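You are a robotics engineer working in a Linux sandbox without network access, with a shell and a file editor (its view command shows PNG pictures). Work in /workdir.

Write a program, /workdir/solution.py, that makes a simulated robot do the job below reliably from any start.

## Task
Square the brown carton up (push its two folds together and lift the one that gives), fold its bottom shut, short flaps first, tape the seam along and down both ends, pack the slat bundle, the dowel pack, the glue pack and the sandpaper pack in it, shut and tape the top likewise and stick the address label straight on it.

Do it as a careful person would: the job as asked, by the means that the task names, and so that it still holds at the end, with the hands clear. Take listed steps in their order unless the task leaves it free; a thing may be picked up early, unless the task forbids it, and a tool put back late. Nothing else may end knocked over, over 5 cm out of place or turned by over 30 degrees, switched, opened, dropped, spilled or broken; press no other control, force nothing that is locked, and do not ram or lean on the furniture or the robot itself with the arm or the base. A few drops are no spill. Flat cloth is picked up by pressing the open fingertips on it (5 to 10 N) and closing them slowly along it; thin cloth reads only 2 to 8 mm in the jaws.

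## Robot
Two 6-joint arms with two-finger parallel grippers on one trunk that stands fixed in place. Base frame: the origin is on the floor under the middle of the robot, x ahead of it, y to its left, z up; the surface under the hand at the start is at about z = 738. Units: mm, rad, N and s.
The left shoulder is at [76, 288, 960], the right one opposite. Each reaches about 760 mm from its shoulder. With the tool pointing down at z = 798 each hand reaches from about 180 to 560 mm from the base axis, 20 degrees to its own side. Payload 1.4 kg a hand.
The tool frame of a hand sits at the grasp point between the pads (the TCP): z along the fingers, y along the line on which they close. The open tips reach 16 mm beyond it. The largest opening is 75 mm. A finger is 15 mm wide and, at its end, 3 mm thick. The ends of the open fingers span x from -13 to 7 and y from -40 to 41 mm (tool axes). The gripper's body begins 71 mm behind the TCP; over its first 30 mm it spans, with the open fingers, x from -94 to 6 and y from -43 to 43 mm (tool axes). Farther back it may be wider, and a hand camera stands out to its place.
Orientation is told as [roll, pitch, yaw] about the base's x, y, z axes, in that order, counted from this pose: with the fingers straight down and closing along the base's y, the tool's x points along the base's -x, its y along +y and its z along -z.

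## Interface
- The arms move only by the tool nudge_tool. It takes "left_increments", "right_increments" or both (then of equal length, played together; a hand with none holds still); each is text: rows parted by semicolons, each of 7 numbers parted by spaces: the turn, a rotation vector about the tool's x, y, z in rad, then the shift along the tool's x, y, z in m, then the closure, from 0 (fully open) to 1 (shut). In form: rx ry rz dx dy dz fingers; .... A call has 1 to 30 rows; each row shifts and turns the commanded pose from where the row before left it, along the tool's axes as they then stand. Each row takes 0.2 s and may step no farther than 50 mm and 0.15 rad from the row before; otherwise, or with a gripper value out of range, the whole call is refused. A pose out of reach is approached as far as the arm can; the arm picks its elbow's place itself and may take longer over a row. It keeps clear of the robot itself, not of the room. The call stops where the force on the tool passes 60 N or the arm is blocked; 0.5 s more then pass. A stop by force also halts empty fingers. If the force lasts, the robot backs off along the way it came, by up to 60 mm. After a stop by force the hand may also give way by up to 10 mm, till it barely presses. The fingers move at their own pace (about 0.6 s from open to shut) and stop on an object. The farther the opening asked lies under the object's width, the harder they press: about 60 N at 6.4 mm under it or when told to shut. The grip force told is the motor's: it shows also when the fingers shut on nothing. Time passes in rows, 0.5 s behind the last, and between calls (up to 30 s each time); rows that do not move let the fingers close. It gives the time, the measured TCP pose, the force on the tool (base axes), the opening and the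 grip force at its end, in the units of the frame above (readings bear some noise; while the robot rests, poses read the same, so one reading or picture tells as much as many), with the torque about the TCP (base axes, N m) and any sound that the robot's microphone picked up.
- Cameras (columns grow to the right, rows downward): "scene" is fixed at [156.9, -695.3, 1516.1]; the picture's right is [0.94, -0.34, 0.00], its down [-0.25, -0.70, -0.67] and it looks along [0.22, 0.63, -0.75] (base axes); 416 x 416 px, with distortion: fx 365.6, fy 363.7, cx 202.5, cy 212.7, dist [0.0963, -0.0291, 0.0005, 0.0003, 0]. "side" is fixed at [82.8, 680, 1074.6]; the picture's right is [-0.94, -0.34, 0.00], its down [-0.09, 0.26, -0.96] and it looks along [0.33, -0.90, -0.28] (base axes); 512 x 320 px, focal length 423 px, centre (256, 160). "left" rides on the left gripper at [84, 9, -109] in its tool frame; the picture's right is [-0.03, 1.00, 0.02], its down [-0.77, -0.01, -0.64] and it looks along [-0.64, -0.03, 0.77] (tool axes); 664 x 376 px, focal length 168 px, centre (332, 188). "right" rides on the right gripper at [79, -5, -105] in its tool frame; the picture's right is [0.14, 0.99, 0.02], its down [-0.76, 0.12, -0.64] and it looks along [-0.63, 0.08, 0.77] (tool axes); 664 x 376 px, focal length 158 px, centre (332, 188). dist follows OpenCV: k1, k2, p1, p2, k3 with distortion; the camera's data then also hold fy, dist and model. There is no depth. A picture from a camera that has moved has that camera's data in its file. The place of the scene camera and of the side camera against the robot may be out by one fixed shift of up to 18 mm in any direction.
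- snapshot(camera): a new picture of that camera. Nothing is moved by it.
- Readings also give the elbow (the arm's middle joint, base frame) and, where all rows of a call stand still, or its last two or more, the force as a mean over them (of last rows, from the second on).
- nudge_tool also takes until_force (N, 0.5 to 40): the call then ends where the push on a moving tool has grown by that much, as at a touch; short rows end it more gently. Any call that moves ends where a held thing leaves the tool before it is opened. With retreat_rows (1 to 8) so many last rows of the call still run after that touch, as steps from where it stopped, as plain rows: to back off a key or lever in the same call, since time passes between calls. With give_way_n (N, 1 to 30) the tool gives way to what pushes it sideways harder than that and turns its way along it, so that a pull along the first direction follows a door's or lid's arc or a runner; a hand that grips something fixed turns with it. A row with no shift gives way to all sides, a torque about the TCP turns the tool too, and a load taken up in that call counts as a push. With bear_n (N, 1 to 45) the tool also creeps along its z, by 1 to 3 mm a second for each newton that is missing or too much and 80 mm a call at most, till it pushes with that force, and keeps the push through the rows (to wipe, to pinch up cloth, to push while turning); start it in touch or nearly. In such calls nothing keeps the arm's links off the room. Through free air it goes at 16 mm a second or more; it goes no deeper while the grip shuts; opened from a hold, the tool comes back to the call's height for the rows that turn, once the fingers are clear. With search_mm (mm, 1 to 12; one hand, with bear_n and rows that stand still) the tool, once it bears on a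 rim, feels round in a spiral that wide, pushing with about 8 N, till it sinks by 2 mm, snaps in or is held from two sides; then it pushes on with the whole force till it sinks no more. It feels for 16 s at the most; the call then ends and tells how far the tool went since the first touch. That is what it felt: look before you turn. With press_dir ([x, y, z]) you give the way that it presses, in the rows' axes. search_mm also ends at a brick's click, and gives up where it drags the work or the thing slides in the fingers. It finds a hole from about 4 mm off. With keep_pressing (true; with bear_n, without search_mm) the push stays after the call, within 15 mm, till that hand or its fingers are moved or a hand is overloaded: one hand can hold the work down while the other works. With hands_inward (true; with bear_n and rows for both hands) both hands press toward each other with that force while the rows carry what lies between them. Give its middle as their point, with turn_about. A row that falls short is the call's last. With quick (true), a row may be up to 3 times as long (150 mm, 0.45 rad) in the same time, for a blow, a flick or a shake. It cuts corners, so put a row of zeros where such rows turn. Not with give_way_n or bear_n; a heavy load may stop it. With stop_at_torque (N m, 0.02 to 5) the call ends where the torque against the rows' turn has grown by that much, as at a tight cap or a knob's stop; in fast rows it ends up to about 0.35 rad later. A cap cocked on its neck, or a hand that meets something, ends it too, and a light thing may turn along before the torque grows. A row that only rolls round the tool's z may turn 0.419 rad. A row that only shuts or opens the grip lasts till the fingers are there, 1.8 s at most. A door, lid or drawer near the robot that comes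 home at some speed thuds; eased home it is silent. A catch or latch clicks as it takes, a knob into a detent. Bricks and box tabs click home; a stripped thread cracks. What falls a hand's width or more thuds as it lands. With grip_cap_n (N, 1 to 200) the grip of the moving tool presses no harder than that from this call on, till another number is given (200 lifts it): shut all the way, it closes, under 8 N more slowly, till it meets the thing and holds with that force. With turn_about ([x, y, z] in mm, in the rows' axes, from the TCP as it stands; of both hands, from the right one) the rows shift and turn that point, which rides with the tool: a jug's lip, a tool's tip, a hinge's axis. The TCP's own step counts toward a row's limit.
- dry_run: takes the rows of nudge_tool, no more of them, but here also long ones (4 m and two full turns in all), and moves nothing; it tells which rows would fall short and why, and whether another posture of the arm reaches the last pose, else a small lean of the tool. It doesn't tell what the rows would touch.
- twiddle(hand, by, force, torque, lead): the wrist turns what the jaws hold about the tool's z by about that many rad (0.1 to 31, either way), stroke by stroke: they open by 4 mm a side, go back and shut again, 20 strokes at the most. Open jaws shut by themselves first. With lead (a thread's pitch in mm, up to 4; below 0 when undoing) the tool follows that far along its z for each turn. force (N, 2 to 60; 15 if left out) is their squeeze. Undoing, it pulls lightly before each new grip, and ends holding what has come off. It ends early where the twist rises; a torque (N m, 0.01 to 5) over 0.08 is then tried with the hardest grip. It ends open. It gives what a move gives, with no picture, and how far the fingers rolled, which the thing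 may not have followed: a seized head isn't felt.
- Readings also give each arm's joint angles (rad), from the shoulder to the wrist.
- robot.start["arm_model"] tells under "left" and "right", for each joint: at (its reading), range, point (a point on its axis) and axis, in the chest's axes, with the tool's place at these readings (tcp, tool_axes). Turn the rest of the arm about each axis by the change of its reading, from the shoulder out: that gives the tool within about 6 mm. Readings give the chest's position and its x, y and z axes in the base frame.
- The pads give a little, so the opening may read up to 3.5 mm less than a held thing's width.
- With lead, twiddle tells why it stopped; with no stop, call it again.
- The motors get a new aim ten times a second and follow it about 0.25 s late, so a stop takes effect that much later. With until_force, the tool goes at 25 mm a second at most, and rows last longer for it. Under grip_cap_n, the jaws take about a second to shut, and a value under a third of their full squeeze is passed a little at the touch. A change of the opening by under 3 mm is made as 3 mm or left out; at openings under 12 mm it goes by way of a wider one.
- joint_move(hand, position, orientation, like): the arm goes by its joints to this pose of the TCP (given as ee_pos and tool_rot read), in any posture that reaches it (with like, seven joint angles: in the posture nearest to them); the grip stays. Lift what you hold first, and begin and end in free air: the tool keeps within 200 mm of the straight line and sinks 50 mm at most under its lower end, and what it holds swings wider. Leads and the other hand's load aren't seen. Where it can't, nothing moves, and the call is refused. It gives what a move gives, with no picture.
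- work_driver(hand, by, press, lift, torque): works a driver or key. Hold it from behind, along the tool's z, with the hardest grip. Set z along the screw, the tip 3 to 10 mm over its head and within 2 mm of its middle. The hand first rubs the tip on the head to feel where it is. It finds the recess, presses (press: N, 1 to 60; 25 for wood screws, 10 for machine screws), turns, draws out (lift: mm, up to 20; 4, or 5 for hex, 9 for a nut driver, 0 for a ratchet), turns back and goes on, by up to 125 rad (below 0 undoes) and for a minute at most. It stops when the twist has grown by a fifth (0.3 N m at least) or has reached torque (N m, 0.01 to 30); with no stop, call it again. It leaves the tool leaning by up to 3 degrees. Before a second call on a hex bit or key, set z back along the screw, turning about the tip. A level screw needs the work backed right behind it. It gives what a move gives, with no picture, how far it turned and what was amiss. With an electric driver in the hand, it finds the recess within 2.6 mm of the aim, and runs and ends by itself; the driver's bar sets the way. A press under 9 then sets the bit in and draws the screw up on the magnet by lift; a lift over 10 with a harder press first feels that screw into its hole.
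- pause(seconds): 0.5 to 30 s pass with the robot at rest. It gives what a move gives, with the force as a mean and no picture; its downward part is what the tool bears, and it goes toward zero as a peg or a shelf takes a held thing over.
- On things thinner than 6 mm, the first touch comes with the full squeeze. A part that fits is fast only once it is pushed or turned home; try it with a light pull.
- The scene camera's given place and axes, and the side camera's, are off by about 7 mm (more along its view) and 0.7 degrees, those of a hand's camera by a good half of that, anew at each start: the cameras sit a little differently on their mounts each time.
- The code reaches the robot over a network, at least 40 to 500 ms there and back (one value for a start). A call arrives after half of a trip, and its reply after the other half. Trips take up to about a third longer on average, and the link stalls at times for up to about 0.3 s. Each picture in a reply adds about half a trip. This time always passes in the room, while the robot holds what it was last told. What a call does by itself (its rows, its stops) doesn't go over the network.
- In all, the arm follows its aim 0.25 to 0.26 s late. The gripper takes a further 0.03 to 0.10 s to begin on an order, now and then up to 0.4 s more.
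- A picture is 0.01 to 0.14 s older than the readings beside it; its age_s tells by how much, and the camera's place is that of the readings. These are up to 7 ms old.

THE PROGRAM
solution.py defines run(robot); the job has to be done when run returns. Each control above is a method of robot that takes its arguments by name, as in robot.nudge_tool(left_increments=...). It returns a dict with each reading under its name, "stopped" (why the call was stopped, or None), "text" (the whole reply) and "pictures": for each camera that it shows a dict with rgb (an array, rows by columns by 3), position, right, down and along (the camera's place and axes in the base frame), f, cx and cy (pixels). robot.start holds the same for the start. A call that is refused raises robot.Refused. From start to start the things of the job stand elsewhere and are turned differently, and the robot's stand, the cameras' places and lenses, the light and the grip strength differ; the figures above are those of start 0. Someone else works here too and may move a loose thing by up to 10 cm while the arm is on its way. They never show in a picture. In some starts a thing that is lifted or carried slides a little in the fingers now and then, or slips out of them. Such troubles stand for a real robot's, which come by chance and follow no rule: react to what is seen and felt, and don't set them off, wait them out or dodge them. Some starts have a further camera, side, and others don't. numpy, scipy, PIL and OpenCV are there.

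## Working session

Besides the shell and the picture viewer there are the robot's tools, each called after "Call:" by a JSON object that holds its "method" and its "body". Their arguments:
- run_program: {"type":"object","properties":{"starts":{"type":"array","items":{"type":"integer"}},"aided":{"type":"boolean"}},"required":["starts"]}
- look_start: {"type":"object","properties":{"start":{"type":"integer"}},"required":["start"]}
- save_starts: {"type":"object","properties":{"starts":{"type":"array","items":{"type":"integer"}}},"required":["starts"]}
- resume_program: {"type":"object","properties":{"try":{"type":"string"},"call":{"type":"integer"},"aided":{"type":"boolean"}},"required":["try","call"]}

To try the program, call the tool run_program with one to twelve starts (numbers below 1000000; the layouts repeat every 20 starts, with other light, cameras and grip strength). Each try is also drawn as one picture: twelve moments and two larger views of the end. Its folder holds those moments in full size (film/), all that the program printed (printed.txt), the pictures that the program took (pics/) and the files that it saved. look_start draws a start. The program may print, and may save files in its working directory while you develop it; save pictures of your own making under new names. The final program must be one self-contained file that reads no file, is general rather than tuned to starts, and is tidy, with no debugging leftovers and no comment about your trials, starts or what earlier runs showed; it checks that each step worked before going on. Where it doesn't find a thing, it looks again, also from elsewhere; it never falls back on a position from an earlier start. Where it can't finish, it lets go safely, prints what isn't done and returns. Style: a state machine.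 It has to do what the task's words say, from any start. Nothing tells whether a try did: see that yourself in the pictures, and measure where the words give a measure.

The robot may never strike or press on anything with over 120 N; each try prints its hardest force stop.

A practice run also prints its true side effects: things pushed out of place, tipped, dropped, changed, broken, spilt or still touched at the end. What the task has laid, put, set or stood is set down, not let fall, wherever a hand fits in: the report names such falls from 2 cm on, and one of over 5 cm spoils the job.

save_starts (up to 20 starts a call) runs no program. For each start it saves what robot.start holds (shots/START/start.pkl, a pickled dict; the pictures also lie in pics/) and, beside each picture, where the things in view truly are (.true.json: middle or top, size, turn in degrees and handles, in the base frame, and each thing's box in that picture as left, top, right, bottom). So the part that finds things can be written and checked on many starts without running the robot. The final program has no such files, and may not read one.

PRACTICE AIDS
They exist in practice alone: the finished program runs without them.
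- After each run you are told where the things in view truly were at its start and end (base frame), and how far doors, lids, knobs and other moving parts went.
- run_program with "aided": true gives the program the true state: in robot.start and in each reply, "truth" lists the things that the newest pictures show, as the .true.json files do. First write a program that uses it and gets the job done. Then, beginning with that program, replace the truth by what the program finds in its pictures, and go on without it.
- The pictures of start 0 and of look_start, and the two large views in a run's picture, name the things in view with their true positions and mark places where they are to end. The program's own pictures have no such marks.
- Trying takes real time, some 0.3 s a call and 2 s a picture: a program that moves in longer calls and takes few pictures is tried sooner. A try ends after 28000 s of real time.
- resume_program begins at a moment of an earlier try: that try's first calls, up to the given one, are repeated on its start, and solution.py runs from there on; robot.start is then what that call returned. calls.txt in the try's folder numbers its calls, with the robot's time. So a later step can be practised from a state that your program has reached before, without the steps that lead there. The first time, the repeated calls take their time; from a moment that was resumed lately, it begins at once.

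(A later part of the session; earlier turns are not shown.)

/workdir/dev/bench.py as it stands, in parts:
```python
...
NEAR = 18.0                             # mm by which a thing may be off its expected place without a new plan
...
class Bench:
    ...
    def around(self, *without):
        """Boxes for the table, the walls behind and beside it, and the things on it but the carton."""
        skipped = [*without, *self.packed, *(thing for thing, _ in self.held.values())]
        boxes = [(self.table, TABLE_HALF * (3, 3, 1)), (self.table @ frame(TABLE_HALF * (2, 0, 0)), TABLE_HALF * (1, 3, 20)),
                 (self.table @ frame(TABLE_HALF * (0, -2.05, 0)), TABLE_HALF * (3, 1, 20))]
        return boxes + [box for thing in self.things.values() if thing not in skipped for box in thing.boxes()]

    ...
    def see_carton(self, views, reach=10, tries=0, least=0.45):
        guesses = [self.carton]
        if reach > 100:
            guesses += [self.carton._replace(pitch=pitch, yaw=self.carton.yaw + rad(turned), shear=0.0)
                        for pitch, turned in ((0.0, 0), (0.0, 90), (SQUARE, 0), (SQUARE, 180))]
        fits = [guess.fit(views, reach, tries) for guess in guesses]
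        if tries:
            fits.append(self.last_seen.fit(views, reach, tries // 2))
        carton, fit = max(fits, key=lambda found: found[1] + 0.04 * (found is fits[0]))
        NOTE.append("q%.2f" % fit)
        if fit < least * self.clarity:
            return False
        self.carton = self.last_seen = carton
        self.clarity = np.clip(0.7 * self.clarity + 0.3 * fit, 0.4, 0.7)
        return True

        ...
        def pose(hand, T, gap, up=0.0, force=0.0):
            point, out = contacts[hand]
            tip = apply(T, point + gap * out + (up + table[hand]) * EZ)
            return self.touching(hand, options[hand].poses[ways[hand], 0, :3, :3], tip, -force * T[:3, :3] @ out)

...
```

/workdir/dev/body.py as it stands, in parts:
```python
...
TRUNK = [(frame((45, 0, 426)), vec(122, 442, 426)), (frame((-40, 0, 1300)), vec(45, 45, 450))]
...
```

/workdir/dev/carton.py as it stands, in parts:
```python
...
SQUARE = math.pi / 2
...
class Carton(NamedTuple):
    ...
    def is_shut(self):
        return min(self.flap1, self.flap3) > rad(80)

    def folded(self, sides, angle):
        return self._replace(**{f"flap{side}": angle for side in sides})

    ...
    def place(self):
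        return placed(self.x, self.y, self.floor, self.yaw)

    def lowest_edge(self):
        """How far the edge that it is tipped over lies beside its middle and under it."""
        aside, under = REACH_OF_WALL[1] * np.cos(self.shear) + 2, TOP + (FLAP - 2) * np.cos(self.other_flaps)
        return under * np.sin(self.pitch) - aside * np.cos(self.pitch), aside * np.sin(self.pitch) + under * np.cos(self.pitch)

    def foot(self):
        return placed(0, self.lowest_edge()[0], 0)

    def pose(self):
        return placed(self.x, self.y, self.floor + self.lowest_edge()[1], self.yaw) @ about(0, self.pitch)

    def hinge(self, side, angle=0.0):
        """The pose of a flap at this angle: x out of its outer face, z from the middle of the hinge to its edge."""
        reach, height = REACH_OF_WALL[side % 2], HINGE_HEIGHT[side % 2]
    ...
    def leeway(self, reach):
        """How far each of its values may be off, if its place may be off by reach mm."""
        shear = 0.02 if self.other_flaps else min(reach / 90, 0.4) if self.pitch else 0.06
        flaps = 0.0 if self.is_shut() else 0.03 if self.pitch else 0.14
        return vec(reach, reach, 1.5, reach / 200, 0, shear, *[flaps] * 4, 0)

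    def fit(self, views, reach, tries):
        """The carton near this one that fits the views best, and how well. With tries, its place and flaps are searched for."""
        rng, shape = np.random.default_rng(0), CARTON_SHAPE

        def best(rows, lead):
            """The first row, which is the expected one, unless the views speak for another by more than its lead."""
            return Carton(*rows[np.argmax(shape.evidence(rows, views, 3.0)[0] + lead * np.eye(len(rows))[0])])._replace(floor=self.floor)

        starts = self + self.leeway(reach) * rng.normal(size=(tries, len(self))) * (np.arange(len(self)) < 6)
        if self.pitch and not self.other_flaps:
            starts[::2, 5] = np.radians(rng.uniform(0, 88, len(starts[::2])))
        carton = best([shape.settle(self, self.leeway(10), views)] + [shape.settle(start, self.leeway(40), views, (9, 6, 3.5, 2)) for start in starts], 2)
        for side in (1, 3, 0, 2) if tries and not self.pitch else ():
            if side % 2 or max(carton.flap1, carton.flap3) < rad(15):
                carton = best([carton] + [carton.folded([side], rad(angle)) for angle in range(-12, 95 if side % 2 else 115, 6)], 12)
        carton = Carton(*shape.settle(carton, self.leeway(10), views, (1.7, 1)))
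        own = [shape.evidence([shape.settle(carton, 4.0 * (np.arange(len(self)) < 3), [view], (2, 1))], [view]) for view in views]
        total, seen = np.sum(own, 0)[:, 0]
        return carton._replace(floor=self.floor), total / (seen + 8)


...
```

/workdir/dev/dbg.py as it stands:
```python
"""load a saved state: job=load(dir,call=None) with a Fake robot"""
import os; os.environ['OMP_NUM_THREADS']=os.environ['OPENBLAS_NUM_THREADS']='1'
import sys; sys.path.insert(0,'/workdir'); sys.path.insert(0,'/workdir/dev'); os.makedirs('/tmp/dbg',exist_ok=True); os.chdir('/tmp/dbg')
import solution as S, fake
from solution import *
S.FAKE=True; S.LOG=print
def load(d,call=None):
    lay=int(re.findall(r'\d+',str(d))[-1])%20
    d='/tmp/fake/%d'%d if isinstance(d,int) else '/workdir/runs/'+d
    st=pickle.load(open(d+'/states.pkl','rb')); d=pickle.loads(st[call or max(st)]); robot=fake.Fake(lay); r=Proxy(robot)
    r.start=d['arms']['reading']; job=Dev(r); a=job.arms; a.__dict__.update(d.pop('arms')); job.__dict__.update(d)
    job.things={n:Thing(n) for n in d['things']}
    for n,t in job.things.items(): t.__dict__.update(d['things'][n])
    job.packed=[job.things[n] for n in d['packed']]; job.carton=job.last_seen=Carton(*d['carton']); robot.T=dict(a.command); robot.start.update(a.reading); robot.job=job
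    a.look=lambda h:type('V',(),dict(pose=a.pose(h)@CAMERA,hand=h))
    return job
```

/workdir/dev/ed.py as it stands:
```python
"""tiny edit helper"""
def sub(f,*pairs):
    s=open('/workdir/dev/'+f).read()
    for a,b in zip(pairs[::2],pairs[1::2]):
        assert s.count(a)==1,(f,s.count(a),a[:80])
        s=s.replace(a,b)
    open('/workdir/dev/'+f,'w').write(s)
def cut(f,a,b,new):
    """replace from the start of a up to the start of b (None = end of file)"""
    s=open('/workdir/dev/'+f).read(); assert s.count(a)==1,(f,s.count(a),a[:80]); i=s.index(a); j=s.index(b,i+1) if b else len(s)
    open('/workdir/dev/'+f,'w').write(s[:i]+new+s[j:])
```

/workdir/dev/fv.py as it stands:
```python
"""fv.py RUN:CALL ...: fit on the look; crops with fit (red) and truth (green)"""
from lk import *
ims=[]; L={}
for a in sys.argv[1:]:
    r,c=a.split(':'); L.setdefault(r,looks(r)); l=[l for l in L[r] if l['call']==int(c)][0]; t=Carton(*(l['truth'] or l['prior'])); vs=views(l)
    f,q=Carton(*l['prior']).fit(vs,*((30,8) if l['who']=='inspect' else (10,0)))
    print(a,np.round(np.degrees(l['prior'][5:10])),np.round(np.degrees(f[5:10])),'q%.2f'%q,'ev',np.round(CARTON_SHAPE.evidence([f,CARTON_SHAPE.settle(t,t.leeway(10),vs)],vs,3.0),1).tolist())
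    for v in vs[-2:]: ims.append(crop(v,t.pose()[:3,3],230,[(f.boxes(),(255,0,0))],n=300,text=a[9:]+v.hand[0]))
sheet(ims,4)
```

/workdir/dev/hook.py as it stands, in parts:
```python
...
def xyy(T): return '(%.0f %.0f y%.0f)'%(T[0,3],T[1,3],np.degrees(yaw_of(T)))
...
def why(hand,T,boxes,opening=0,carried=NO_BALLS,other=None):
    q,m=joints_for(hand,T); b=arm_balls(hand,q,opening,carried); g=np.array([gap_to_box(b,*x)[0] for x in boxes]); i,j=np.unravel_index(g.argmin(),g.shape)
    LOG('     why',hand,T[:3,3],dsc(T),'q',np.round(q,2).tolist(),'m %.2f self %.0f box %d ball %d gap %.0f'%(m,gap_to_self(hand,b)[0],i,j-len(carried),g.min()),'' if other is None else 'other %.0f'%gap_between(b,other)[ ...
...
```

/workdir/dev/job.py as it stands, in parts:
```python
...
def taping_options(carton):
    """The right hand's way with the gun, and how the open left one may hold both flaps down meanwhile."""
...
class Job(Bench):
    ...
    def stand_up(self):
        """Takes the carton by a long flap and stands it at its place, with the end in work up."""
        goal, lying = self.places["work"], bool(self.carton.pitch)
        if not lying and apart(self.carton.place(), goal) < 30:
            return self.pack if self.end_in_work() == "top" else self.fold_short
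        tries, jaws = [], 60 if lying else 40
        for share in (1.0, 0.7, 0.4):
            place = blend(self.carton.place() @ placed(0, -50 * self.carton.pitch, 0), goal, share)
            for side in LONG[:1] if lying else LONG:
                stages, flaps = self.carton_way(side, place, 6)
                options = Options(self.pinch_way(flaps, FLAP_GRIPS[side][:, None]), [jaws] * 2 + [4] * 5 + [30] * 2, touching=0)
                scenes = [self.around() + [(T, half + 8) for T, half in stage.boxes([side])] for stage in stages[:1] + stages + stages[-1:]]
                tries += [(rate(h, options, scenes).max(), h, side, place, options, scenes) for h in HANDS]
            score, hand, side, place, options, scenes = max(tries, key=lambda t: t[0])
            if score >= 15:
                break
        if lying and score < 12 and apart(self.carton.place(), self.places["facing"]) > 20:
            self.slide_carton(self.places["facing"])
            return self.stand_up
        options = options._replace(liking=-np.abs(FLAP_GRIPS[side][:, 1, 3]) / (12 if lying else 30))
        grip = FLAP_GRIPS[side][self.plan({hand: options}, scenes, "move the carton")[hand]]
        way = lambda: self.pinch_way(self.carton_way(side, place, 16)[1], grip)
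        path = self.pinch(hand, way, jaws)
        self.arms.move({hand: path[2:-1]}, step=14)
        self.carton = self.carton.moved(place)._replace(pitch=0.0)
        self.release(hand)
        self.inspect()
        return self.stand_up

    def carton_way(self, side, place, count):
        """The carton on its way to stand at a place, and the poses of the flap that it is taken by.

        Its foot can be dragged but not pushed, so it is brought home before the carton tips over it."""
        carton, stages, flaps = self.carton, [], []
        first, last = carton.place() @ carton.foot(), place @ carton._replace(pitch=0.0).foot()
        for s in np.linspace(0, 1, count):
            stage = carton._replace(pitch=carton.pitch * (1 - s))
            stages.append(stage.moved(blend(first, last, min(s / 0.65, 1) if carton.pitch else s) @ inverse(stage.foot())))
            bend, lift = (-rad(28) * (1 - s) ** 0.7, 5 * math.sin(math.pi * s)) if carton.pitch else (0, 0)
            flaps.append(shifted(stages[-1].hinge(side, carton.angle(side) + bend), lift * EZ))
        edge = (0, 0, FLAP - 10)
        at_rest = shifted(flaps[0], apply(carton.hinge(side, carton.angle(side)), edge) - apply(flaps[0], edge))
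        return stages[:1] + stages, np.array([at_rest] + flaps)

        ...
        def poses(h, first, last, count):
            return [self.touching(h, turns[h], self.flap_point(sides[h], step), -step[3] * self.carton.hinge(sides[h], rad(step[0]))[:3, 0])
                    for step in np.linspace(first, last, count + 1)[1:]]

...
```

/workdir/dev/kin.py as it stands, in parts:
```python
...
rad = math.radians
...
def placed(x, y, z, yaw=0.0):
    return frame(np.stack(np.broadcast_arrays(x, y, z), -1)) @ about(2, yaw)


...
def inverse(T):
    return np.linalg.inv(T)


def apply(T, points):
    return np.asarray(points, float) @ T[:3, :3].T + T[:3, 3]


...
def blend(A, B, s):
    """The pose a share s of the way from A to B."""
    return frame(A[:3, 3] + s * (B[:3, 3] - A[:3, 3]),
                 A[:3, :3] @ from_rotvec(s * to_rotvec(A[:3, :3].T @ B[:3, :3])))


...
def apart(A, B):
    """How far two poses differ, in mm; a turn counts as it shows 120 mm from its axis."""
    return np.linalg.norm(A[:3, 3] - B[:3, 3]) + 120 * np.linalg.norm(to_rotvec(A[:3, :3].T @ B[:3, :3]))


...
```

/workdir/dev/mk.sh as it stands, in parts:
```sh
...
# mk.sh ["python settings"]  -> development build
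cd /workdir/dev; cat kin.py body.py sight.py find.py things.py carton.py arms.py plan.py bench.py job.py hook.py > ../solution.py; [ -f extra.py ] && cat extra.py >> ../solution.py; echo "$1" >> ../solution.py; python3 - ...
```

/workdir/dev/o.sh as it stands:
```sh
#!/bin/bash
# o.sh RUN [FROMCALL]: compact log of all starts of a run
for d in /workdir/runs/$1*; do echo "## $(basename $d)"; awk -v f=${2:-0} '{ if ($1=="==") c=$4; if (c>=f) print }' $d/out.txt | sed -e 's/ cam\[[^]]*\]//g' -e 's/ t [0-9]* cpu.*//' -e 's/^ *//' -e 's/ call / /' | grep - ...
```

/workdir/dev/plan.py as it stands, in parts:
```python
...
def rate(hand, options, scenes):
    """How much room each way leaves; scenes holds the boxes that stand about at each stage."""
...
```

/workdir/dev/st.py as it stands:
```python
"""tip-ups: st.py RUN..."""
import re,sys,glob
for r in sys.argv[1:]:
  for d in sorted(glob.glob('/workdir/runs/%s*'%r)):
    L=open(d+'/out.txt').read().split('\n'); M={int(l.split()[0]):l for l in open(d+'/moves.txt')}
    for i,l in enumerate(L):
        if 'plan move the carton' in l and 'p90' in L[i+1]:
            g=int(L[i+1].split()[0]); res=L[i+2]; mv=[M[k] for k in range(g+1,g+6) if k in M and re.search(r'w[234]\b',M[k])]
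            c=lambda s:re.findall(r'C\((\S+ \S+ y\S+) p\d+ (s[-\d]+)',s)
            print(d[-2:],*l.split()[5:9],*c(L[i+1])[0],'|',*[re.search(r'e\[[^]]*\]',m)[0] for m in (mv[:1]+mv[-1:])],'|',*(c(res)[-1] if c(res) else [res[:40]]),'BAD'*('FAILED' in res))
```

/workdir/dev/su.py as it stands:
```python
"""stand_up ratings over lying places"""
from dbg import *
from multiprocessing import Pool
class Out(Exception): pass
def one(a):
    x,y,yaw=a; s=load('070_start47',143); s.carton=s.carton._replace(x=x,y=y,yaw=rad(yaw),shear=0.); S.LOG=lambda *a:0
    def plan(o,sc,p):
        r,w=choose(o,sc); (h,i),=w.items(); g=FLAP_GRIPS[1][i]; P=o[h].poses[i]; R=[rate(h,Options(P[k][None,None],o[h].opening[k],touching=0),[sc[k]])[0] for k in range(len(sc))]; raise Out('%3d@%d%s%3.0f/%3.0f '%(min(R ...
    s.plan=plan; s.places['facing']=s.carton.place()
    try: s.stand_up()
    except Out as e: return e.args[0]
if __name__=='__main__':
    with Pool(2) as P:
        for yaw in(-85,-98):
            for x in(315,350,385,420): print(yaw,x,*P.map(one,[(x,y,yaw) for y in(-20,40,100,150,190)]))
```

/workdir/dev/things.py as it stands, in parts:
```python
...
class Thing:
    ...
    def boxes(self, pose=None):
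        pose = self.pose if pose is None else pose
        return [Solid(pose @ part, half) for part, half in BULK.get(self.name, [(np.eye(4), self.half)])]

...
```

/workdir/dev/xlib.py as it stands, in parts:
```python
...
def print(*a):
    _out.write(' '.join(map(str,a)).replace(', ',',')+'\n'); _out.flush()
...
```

```bash
cd /workdir/dev; python3 st.py 071; ./o.sh 071_start84 | tail -12;  ./o.sh 071_start85 | tail -32 | head -14
```

```text
80 27 l az-33 tilt65 383 79 y-89 s-1 | e[9 -8 32] e[-4 -2 6] | 369 2 y-66 s9 
80 20 l az-21 tilt66 374 -18 y-78 s-2 | e[9 -2 32] e[1 -4 7] | 379 -11 y-66 s-3 
81 32 r az62 tilt76 395 138 y-91 s0 | e[5 7 35] e[2 2 10] | 349 91 y-81 s7 
81 24 l az-43 tilt70 364 -13 y-84 s-2 | e[9 -3 32] e[-1 -3 6] | 378 -18 y-66 s-3 
82 26 r az74 tilt76 362 141 y-80 s-1 | e[8 7 31] e[7 3 13] | 363 85 y-84 s17 BAD
82 29 l az-38 tilt67 373 -9 y-96 s-1 | e[10 -10 33] e[-7 -3 8] | 368 -6 y-66 s-0 
84 30 r az46 tilt71 377 93 y-92 s-1 | e[7 4 33] e[-12 0 7] | 317 63 y-80 s4 
85 23 r az64 tilt77 313 181 y-88 s-2 | e[5 8 35] e[25 9 74] | 411 35 y-120 s31 BAD
85 24 l az-34 tilt66 364 27 y-91 s-0 | e[11 -4 31] e[-6 -3 5] | 374 28 y-67 s-1 
86 32 r az70 tilt77 347 206 y-83 s-1 | e[5 8 32] e[10 5 22] | 336 128 y-89 s21 
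87 28 r az39 tilt72 390 80 y-99 s1 | e[7 4 31] e[-2 3 9] | 337 56 y-86 s4 
87 34 l az-37 tilt67 383 -14 y-94 s-2 | e[12 -5 31] e[-1 -1 4] | 378 -9 y-66 s-3 
88 25 r az59 tilt76 377 90 y-94 s-2 | e[6 6 36] e[-9 -1 8] | 319 65 y-82 s4 
88 28 l az-38 tilt66 370 -9 y-96 s-1 | e[10 -9 35] e[-5 -4 8] | 372 -11 y-66 s-2 
89 27 l az-34 tilt66 377 80 y-90 s-2 | e[12 -6 32] e[-2 -3 6] | 349 24 y-73 s9 
89 27 l az-39 tilt66 364 -8 y-97 s-1 | e[11 -7 32] e[-3 -4 8] | 377 -18 y-66 s-2 
93 21 r az63 tilt77 313 169 y-90 s0 | e[6 7 30] e[27 11 72] | 430 95 y-51 s15 BAD
93 32 l az-11 tilt68 428 92 y-52 s15 | | TROUBLE 195 stand_up the flap isn't betw 
93 34 l az7 tilt65 445 102 y-50 s17 | | TROUBLE 209 stand_up the flap isn't betw 
93 35 l az10 tilt68 455 104 y-47 s17 | | TROUBLE 223 stand_up the flap isn't betw 
93 22 l az-39 tilt77 523 344 y-67 s15 | | TROUBLE 254 stand_up the carton has move 
94 26 l az-32 tilt66 377 97 y-89 s4 | e[7 -11 29] e[-2 -2 5] | 348 36 y-73 s12 
94 27 r az35 tilt66 373 -14 y-88 s-1 | e[13 2 32] e[0 -4 4] | 326 -25 y-78 s-1 
95 24 l az-31 tilt66 375 90 y-88 s-1 | e[8 -3 30] e[-3 -4 5] | 346 32 y-73 s11 
95 28 r az39 tilt67 364 -11 y-84 s-1 | e[12 6 31] e[-2 1 8] | 324 -19 y-76 s-1 
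436 inspect C(387 -15 y-60 p0 s0|69 -8 69 1) q0.80 !! true C(387 -14 y-61 p0 s-1|96 -5 96 1) 
== stand_up 436
== fold_short 436
436 plan fold the flaps 14 l az0 tilt20 r az72 tilt20
448 inspect C(388 -14 y-60 p0 s0|69 -7 69 1) q0.83 !! true C(388 -15 y-61 p0 s-1|96 -5 96 1) 
== stand_up 448
== fold_short 448
448 plan fold the flaps 13 l az0 tilt20 r az72 tilt20
460 inspect C(389 -15 y-60 p0 s0|69 -7 69 1) q0.80 !! true C(388 -16 y-61 p0 s-1|96 -5 96 1) 
== stand_up 460
== fold_short 460
STOP fold_short
696 plan fold the flaps 27 l az-98 tilt50 r az14 tilt60
push 40 F2.0 -> 34 r60 slid 1
push 51 F3.6 -> 47 r60 slid 0
push 64 F5.0 -> 58 r59 slid 0
push 75 F6.6 -> 73 r58 slid 1
push 90 F7.7 -> 88 r56 slid 1
712 inspect C(371 25 y-69 p0 s-1|88 51 87 52) q0.64
== fold_long 712
== ready_gun 712
== tape 716
TROUBLE 716 tape there is no room to tape the seam 8 plan>plan
peek 717 axis 180 C(370 22 y-68 p0 s0|87 51 87 52)  [448 181 227] [533 -432 111]
== recover 717
723 inspect C(371 23 y-69 p0 s-1|86 52 87 53) q0.65
```

```bash
cd /workdir/dev; python3 fv.py 071_start84:448 071_start84:436; cat > /tmp/d1.py <<'E'
import sys; sys.path.insert(0,'/workdir/dev')
from top import *
job=load('071_start85',716); c=job.carton; gun=job.things['tape gun']; print(xyy(job.places['work']))
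o=taping_options(c); sc=[job.around(gun)+c.folded(range(4),SQUARE).boxes()]*5
print({h:rate(h,o[h],sc).max() for h in o})
for T in o['right'].poses[0]: why('right',T,job.around(gun),22,o['right'].carried)
for yaw in(-80,-72,-65,-57):
    print(yaw,*[' '.join('%3d'%rate('right',taping_options(k)['right'],[job.around(gun)+k.folded(range(4),SQUARE).boxes()]*5)[0] for y in(-20,10,40,70) for k in[c._replace(x=x,y=y,yaw=rad(yaw))])+' |' for x in(340,360,380,400)])
E
python3 /tmp/d1.py | cut -c1-150
```

```text
071_start84:448 [-0 91 -6 91 1] [-0 96 -7 95 1] q0.76 ev [[170.3, 173.7], [217.9, 219.4]]
071_start84:436 [-0 91 -6 91 2] [-0 96 -8 95 1] q0.74 ev [[165.7, 166.0], [221.5, 222.7]]
(380 30 y-65)
{'right': np.float64(7.812475858821042), 'left': np.float64(37.11364365500824)}
     why right [446 -157 967] az21 tilt80 cam[-2 -1 -10] q [0.34, -0.09, 2.64, -0.81, 1.54, -0.0] m 0.41 self 80 box 3 ball -7 gap -0 
     why right [436 -131 1000] az21 tilt80 cam[-2 -1 -10] q [0.45, -0.19, 2.56, -0.62, 1.65, 0.01] m 0.49 self 80 box 3 ball -8 gap 31 
     why right [437 -134 1068] az21 tilt80 cam[-2 -1 -10] q [0.44, -0.32, 2.36, -0.3, 1.64, 0.01] m 0.69 self 80 box 3 ball -8 gap 77 
     why right [419 -87 1047] az20 tilt80 cam[-1 -1 -10] q [0.66, -0.25, 2.4, -0.4, 1.87, -0.04] m 0.66 self 80 box 3 ball -8 gap 81 
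     why right [374 28 1047] az20 tilt80 cam[-1 -1 -10] q [1.03, -0.02, 2.19, -0.38, 2.24, 0.05] m 0.86 self 80 box 0 ball -10 gap 110 
-80  15  17  17  17 |  17  17  17  17 |  17  17  17  17 |  -3  -9  16  17 |
-72  17  17  17  17 |  17  17  17  17 | -11 -18  17  17 | -51 -28  17  18 |
-65  17  15  17  17 | -16  -9  17  17 | -53 -11  18  18 | -53 -32  18  18 |
-57 -25  17  17  18 | -38  -7  18  18 | -47 -11  18  18 | -53 -16  18  18 |
```

View /workdir/pics/z.png

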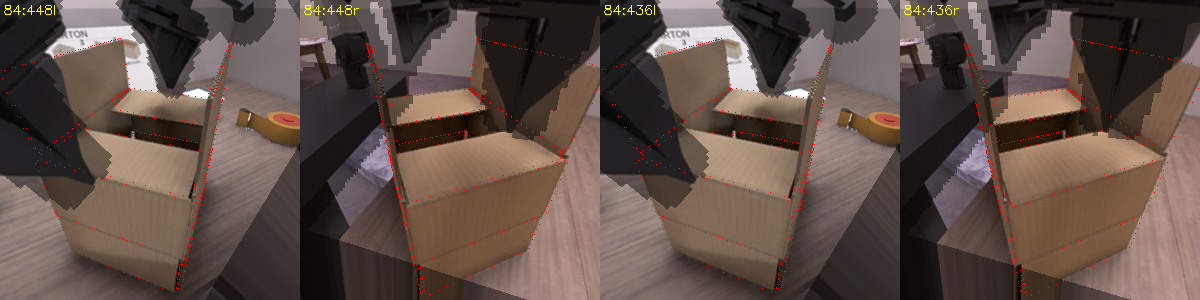

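```bash
cd /workdir/dev; python3 - <<'E'
from ed import *
sub('bench.py','''        if tries:
            fits.append(self.last_seen''','''        if tries and apart(self.last_seen.pose(), self.carton.pose()) > NEAR:
            fits.append(self.last_seen''')
sub('carton.py','''        flaps = 0.0 if self.is_shut() else 0.03 if self.pitch else 0.14''','''        flaps = 0.0 if self.is_shut() else 0.03 if self.shear > rad(30) else 0.14''',
'''if tries and not self.pitch else ():''','''if tries and not self.pitch else (1,) * (tries > 0 and carton.shear < rad(30)):''',
'''range(-12, 95 if side % 2 else 115, 6)], 12)''','''range(*((-42, 95) if side % 2 else (-12, 115)), 6)], 12)''',
'''    def foot(self):
        return placed(0, self.lowest_edge()[0], 0)
''','''    def foot(self):
        return placed(0, self.lowest_edge()[0], 0)

    def off_the_trunk(self):
        (trunk, half), rim = TRUNK[0], apply(self.pose(), [(x, -89, z) for x in (-124, 124) for z in range(-50, 141, 10)])
        front, _, top = trunk[:3, 3] + half + 14
        return self._replace(x=self.x + np.minimum(front - rim[:, 0], 2 * (top - rim[:, 2]) + 20).max(initial=0))
''')
sub('job.py','''@ inverse(stage.foot())))''','''@ inverse(stage.foot())).off_the_trunk())''',
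'''            place = blend(self.carton.place() @ placed(0, -50 * self.carton.pitch, 0), goal, share)
''','''            place = blend(self.carton.place() @ placed(0, -50 * self.carton.pitch, 0), goal, share)
            place[0, 3] = max(place[0, 3], 340 * lying)
''')
E
./mk.sh; python3 su.py | tail -8; ./o.sh 071_start88 | tail -14 | cut -c1-200; ls ../runs/071_start88/pics | tail -24 | grep png | tr '\n' ' '
```

```text
-85 315  12@0l 45/ 68    4@0r-45/-34    3@0r-45/-34   19@1r-60/-34   19@1r-60/-34 
-85 350  13@0l 45/ 34    7@0l 30/ 68   10@0l 30/  0   23@0r-60/-34   26@0r-60/-34 
-85 385  16@0l 30/  0   19@0l 30/  0   14@1l 30/  0   19@0l 30/-68   26@0r-60/-34 
-85 420  25@8l 30/  0   25@0l 30/  0   16@8l 30/-34   25@0r-60/-34   25@8r-60/-34 
-98 315   9@1l 30/ 68   12@1l 30/  0    9@1l 30/-68    1@1l 30/-68  -12@7l 15/102 
-98 350  16@0l 30/ 34   12@0l 30/-34   15@8r-60/-34   17@0r-60/-34   18@0r-60/-34 
-98 385  25@0l 30/  0   16@8l 30/-34   25@0r-60/-34   26@0r-60/-34   17@8r-60/-34 
-98 420  25@0l 30/  0   16@8l 30/-34   25@0r-60/-34   26@0r-60/-34   26@0r-60/-34 
== lay_label 869
CRASH Traceback (most recent last):
File "solution.py", line 2408, in run
state=job.advance(state)
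File "solution.py", line 2249, in advance
return state()
File "solution.py", line 2149, in lay_label
PEEK(self, "scene")
~~~~^^^^^^^^^^^^^^^
File "solution.py", line 2383, in PEEK
t=job.truth(); LOG('     peek',r.n,*(['axis %.0f'%np.degrees(math.acos(-RP[0][2,2]))] if t else []),*([show(t[0]),t[2]] if t else []),*[job.arms.tip(h)-(0,0,job.floor) fo
~~~~~~~~~^^^^^^^^^^^^^
ValueError: math domain error

895_right.png 897_right.png 899_right.png 901_right.png 903_right.png 907_right.png 917_right.png 919_right.png 921_right.png 923_right.png 930_right.png 934_scene.png 
```

```bash
cd /workdir/dev; ls; wc -l *.py | tail -40; cat mk.sh; cat final.sh; cat fk.sh
```

```text
a.sh
arms.py
bench.py
bench_059.bak
body.py
c.sh
c1.py
c2.py
c3.py
c4.py
cal.pkl
carton.py
cb.py
cd.py
cmd.py
dbg.py
design.py
ed.py
f1.py
f2.py
fake.py
final.sh
find.py
fk.sh
found.pkl
fv.py
g1.py
gauge.pkl
gun.py
hook.py
job.py
job_059.bak
kin.py
lay.pkl
lay.py
lk.py
lv.py
m.sh
m1.py
m2.py
mk.sh
mkx.sh
o.sh
old
pf.py
plan.py
r.sh
rb.py
sets.py
sheet.py
sight.py
sight_060.bak
sq.py
st.py
su.py
sv.py
t2.py
t3.py
t4.py
t5.py
things.py
top.py
tp.py
tq.py
ve.py
viz.py
x1.py
x_flip1.py
x_flip2.py
x_pad.py
xlib.py
    14 f2.py
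    44 fake.py
   153 find.py
     9 fv.py
    18 g1.py
    12 gun.py
   153 hook.py
   838 job.py
   171 kin.py
    23 lay.py
    22 lk.py
     7 lv.py
    12 m1.py
     7 m2.py
    13 pf.py
    72 plan.py
    19 rb.py
    26 sets.py
    24 sheet.py
   176 sight.py
    14 sq.py
    10 st.py
    15 su.py
    35 sv.py
    28 t2.py
    11 t3.py
    15 t4.py
    23 t5.py
    96 things.py
    20 top.py
    15 tp.py
     9 tq.py
    16 ve.py
    33 viz.py
    16 x1.py
    33 x_flip1.py
    37 x_flip2.py
    30 x_pad.py
   232 xlib.py
  3440 total
#!/bin/bash
# mk.sh ["python settings"]  -> development build
cd /workdir/dev; cat kin.py body.py sight.py find.py things.py carton.py arms.py plan.py bench.py job.py hook.py > ../solution.py; [ -f extra.py ] && cat extra.py >> ../solution.py; echo "$1" >> ../solution.py; python3 -m py_compile ../solution.py
#!/bin/bash
# final.sh -> clean solution.py
cd /workdir/dev; cat kin.py body.py sight.py find.py things.py carton.py arms.py plan.py bench.py job.py | grep -v -E '^\s*(LOG|PEEK|TROUBLE|NOTE\.append)\(' > ../solution.py; python3 -m py_compile ../solution.py; grep -n -E 'LOG|PEEK|NOTE|TRUE_|TROUBLE' ../solution.py; wc -l ../solution.py
#!/bin/bash
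cd /workdir/dev; python3 fake.py $* | grep -v 'lim 0 DONE'; cat /tmp/fake/*/out.txt | grep ' plan ' | sed -E 's/.*plan //; s/ [lr] az.*//' | awk '{v=$NF; $NF=""; n[$0]++; if(!($0 in m)||v<m[$0])m[$0]=v} END{for(k in n)printf "%s%d/%d; ", k,n[k],m[k]}'
```

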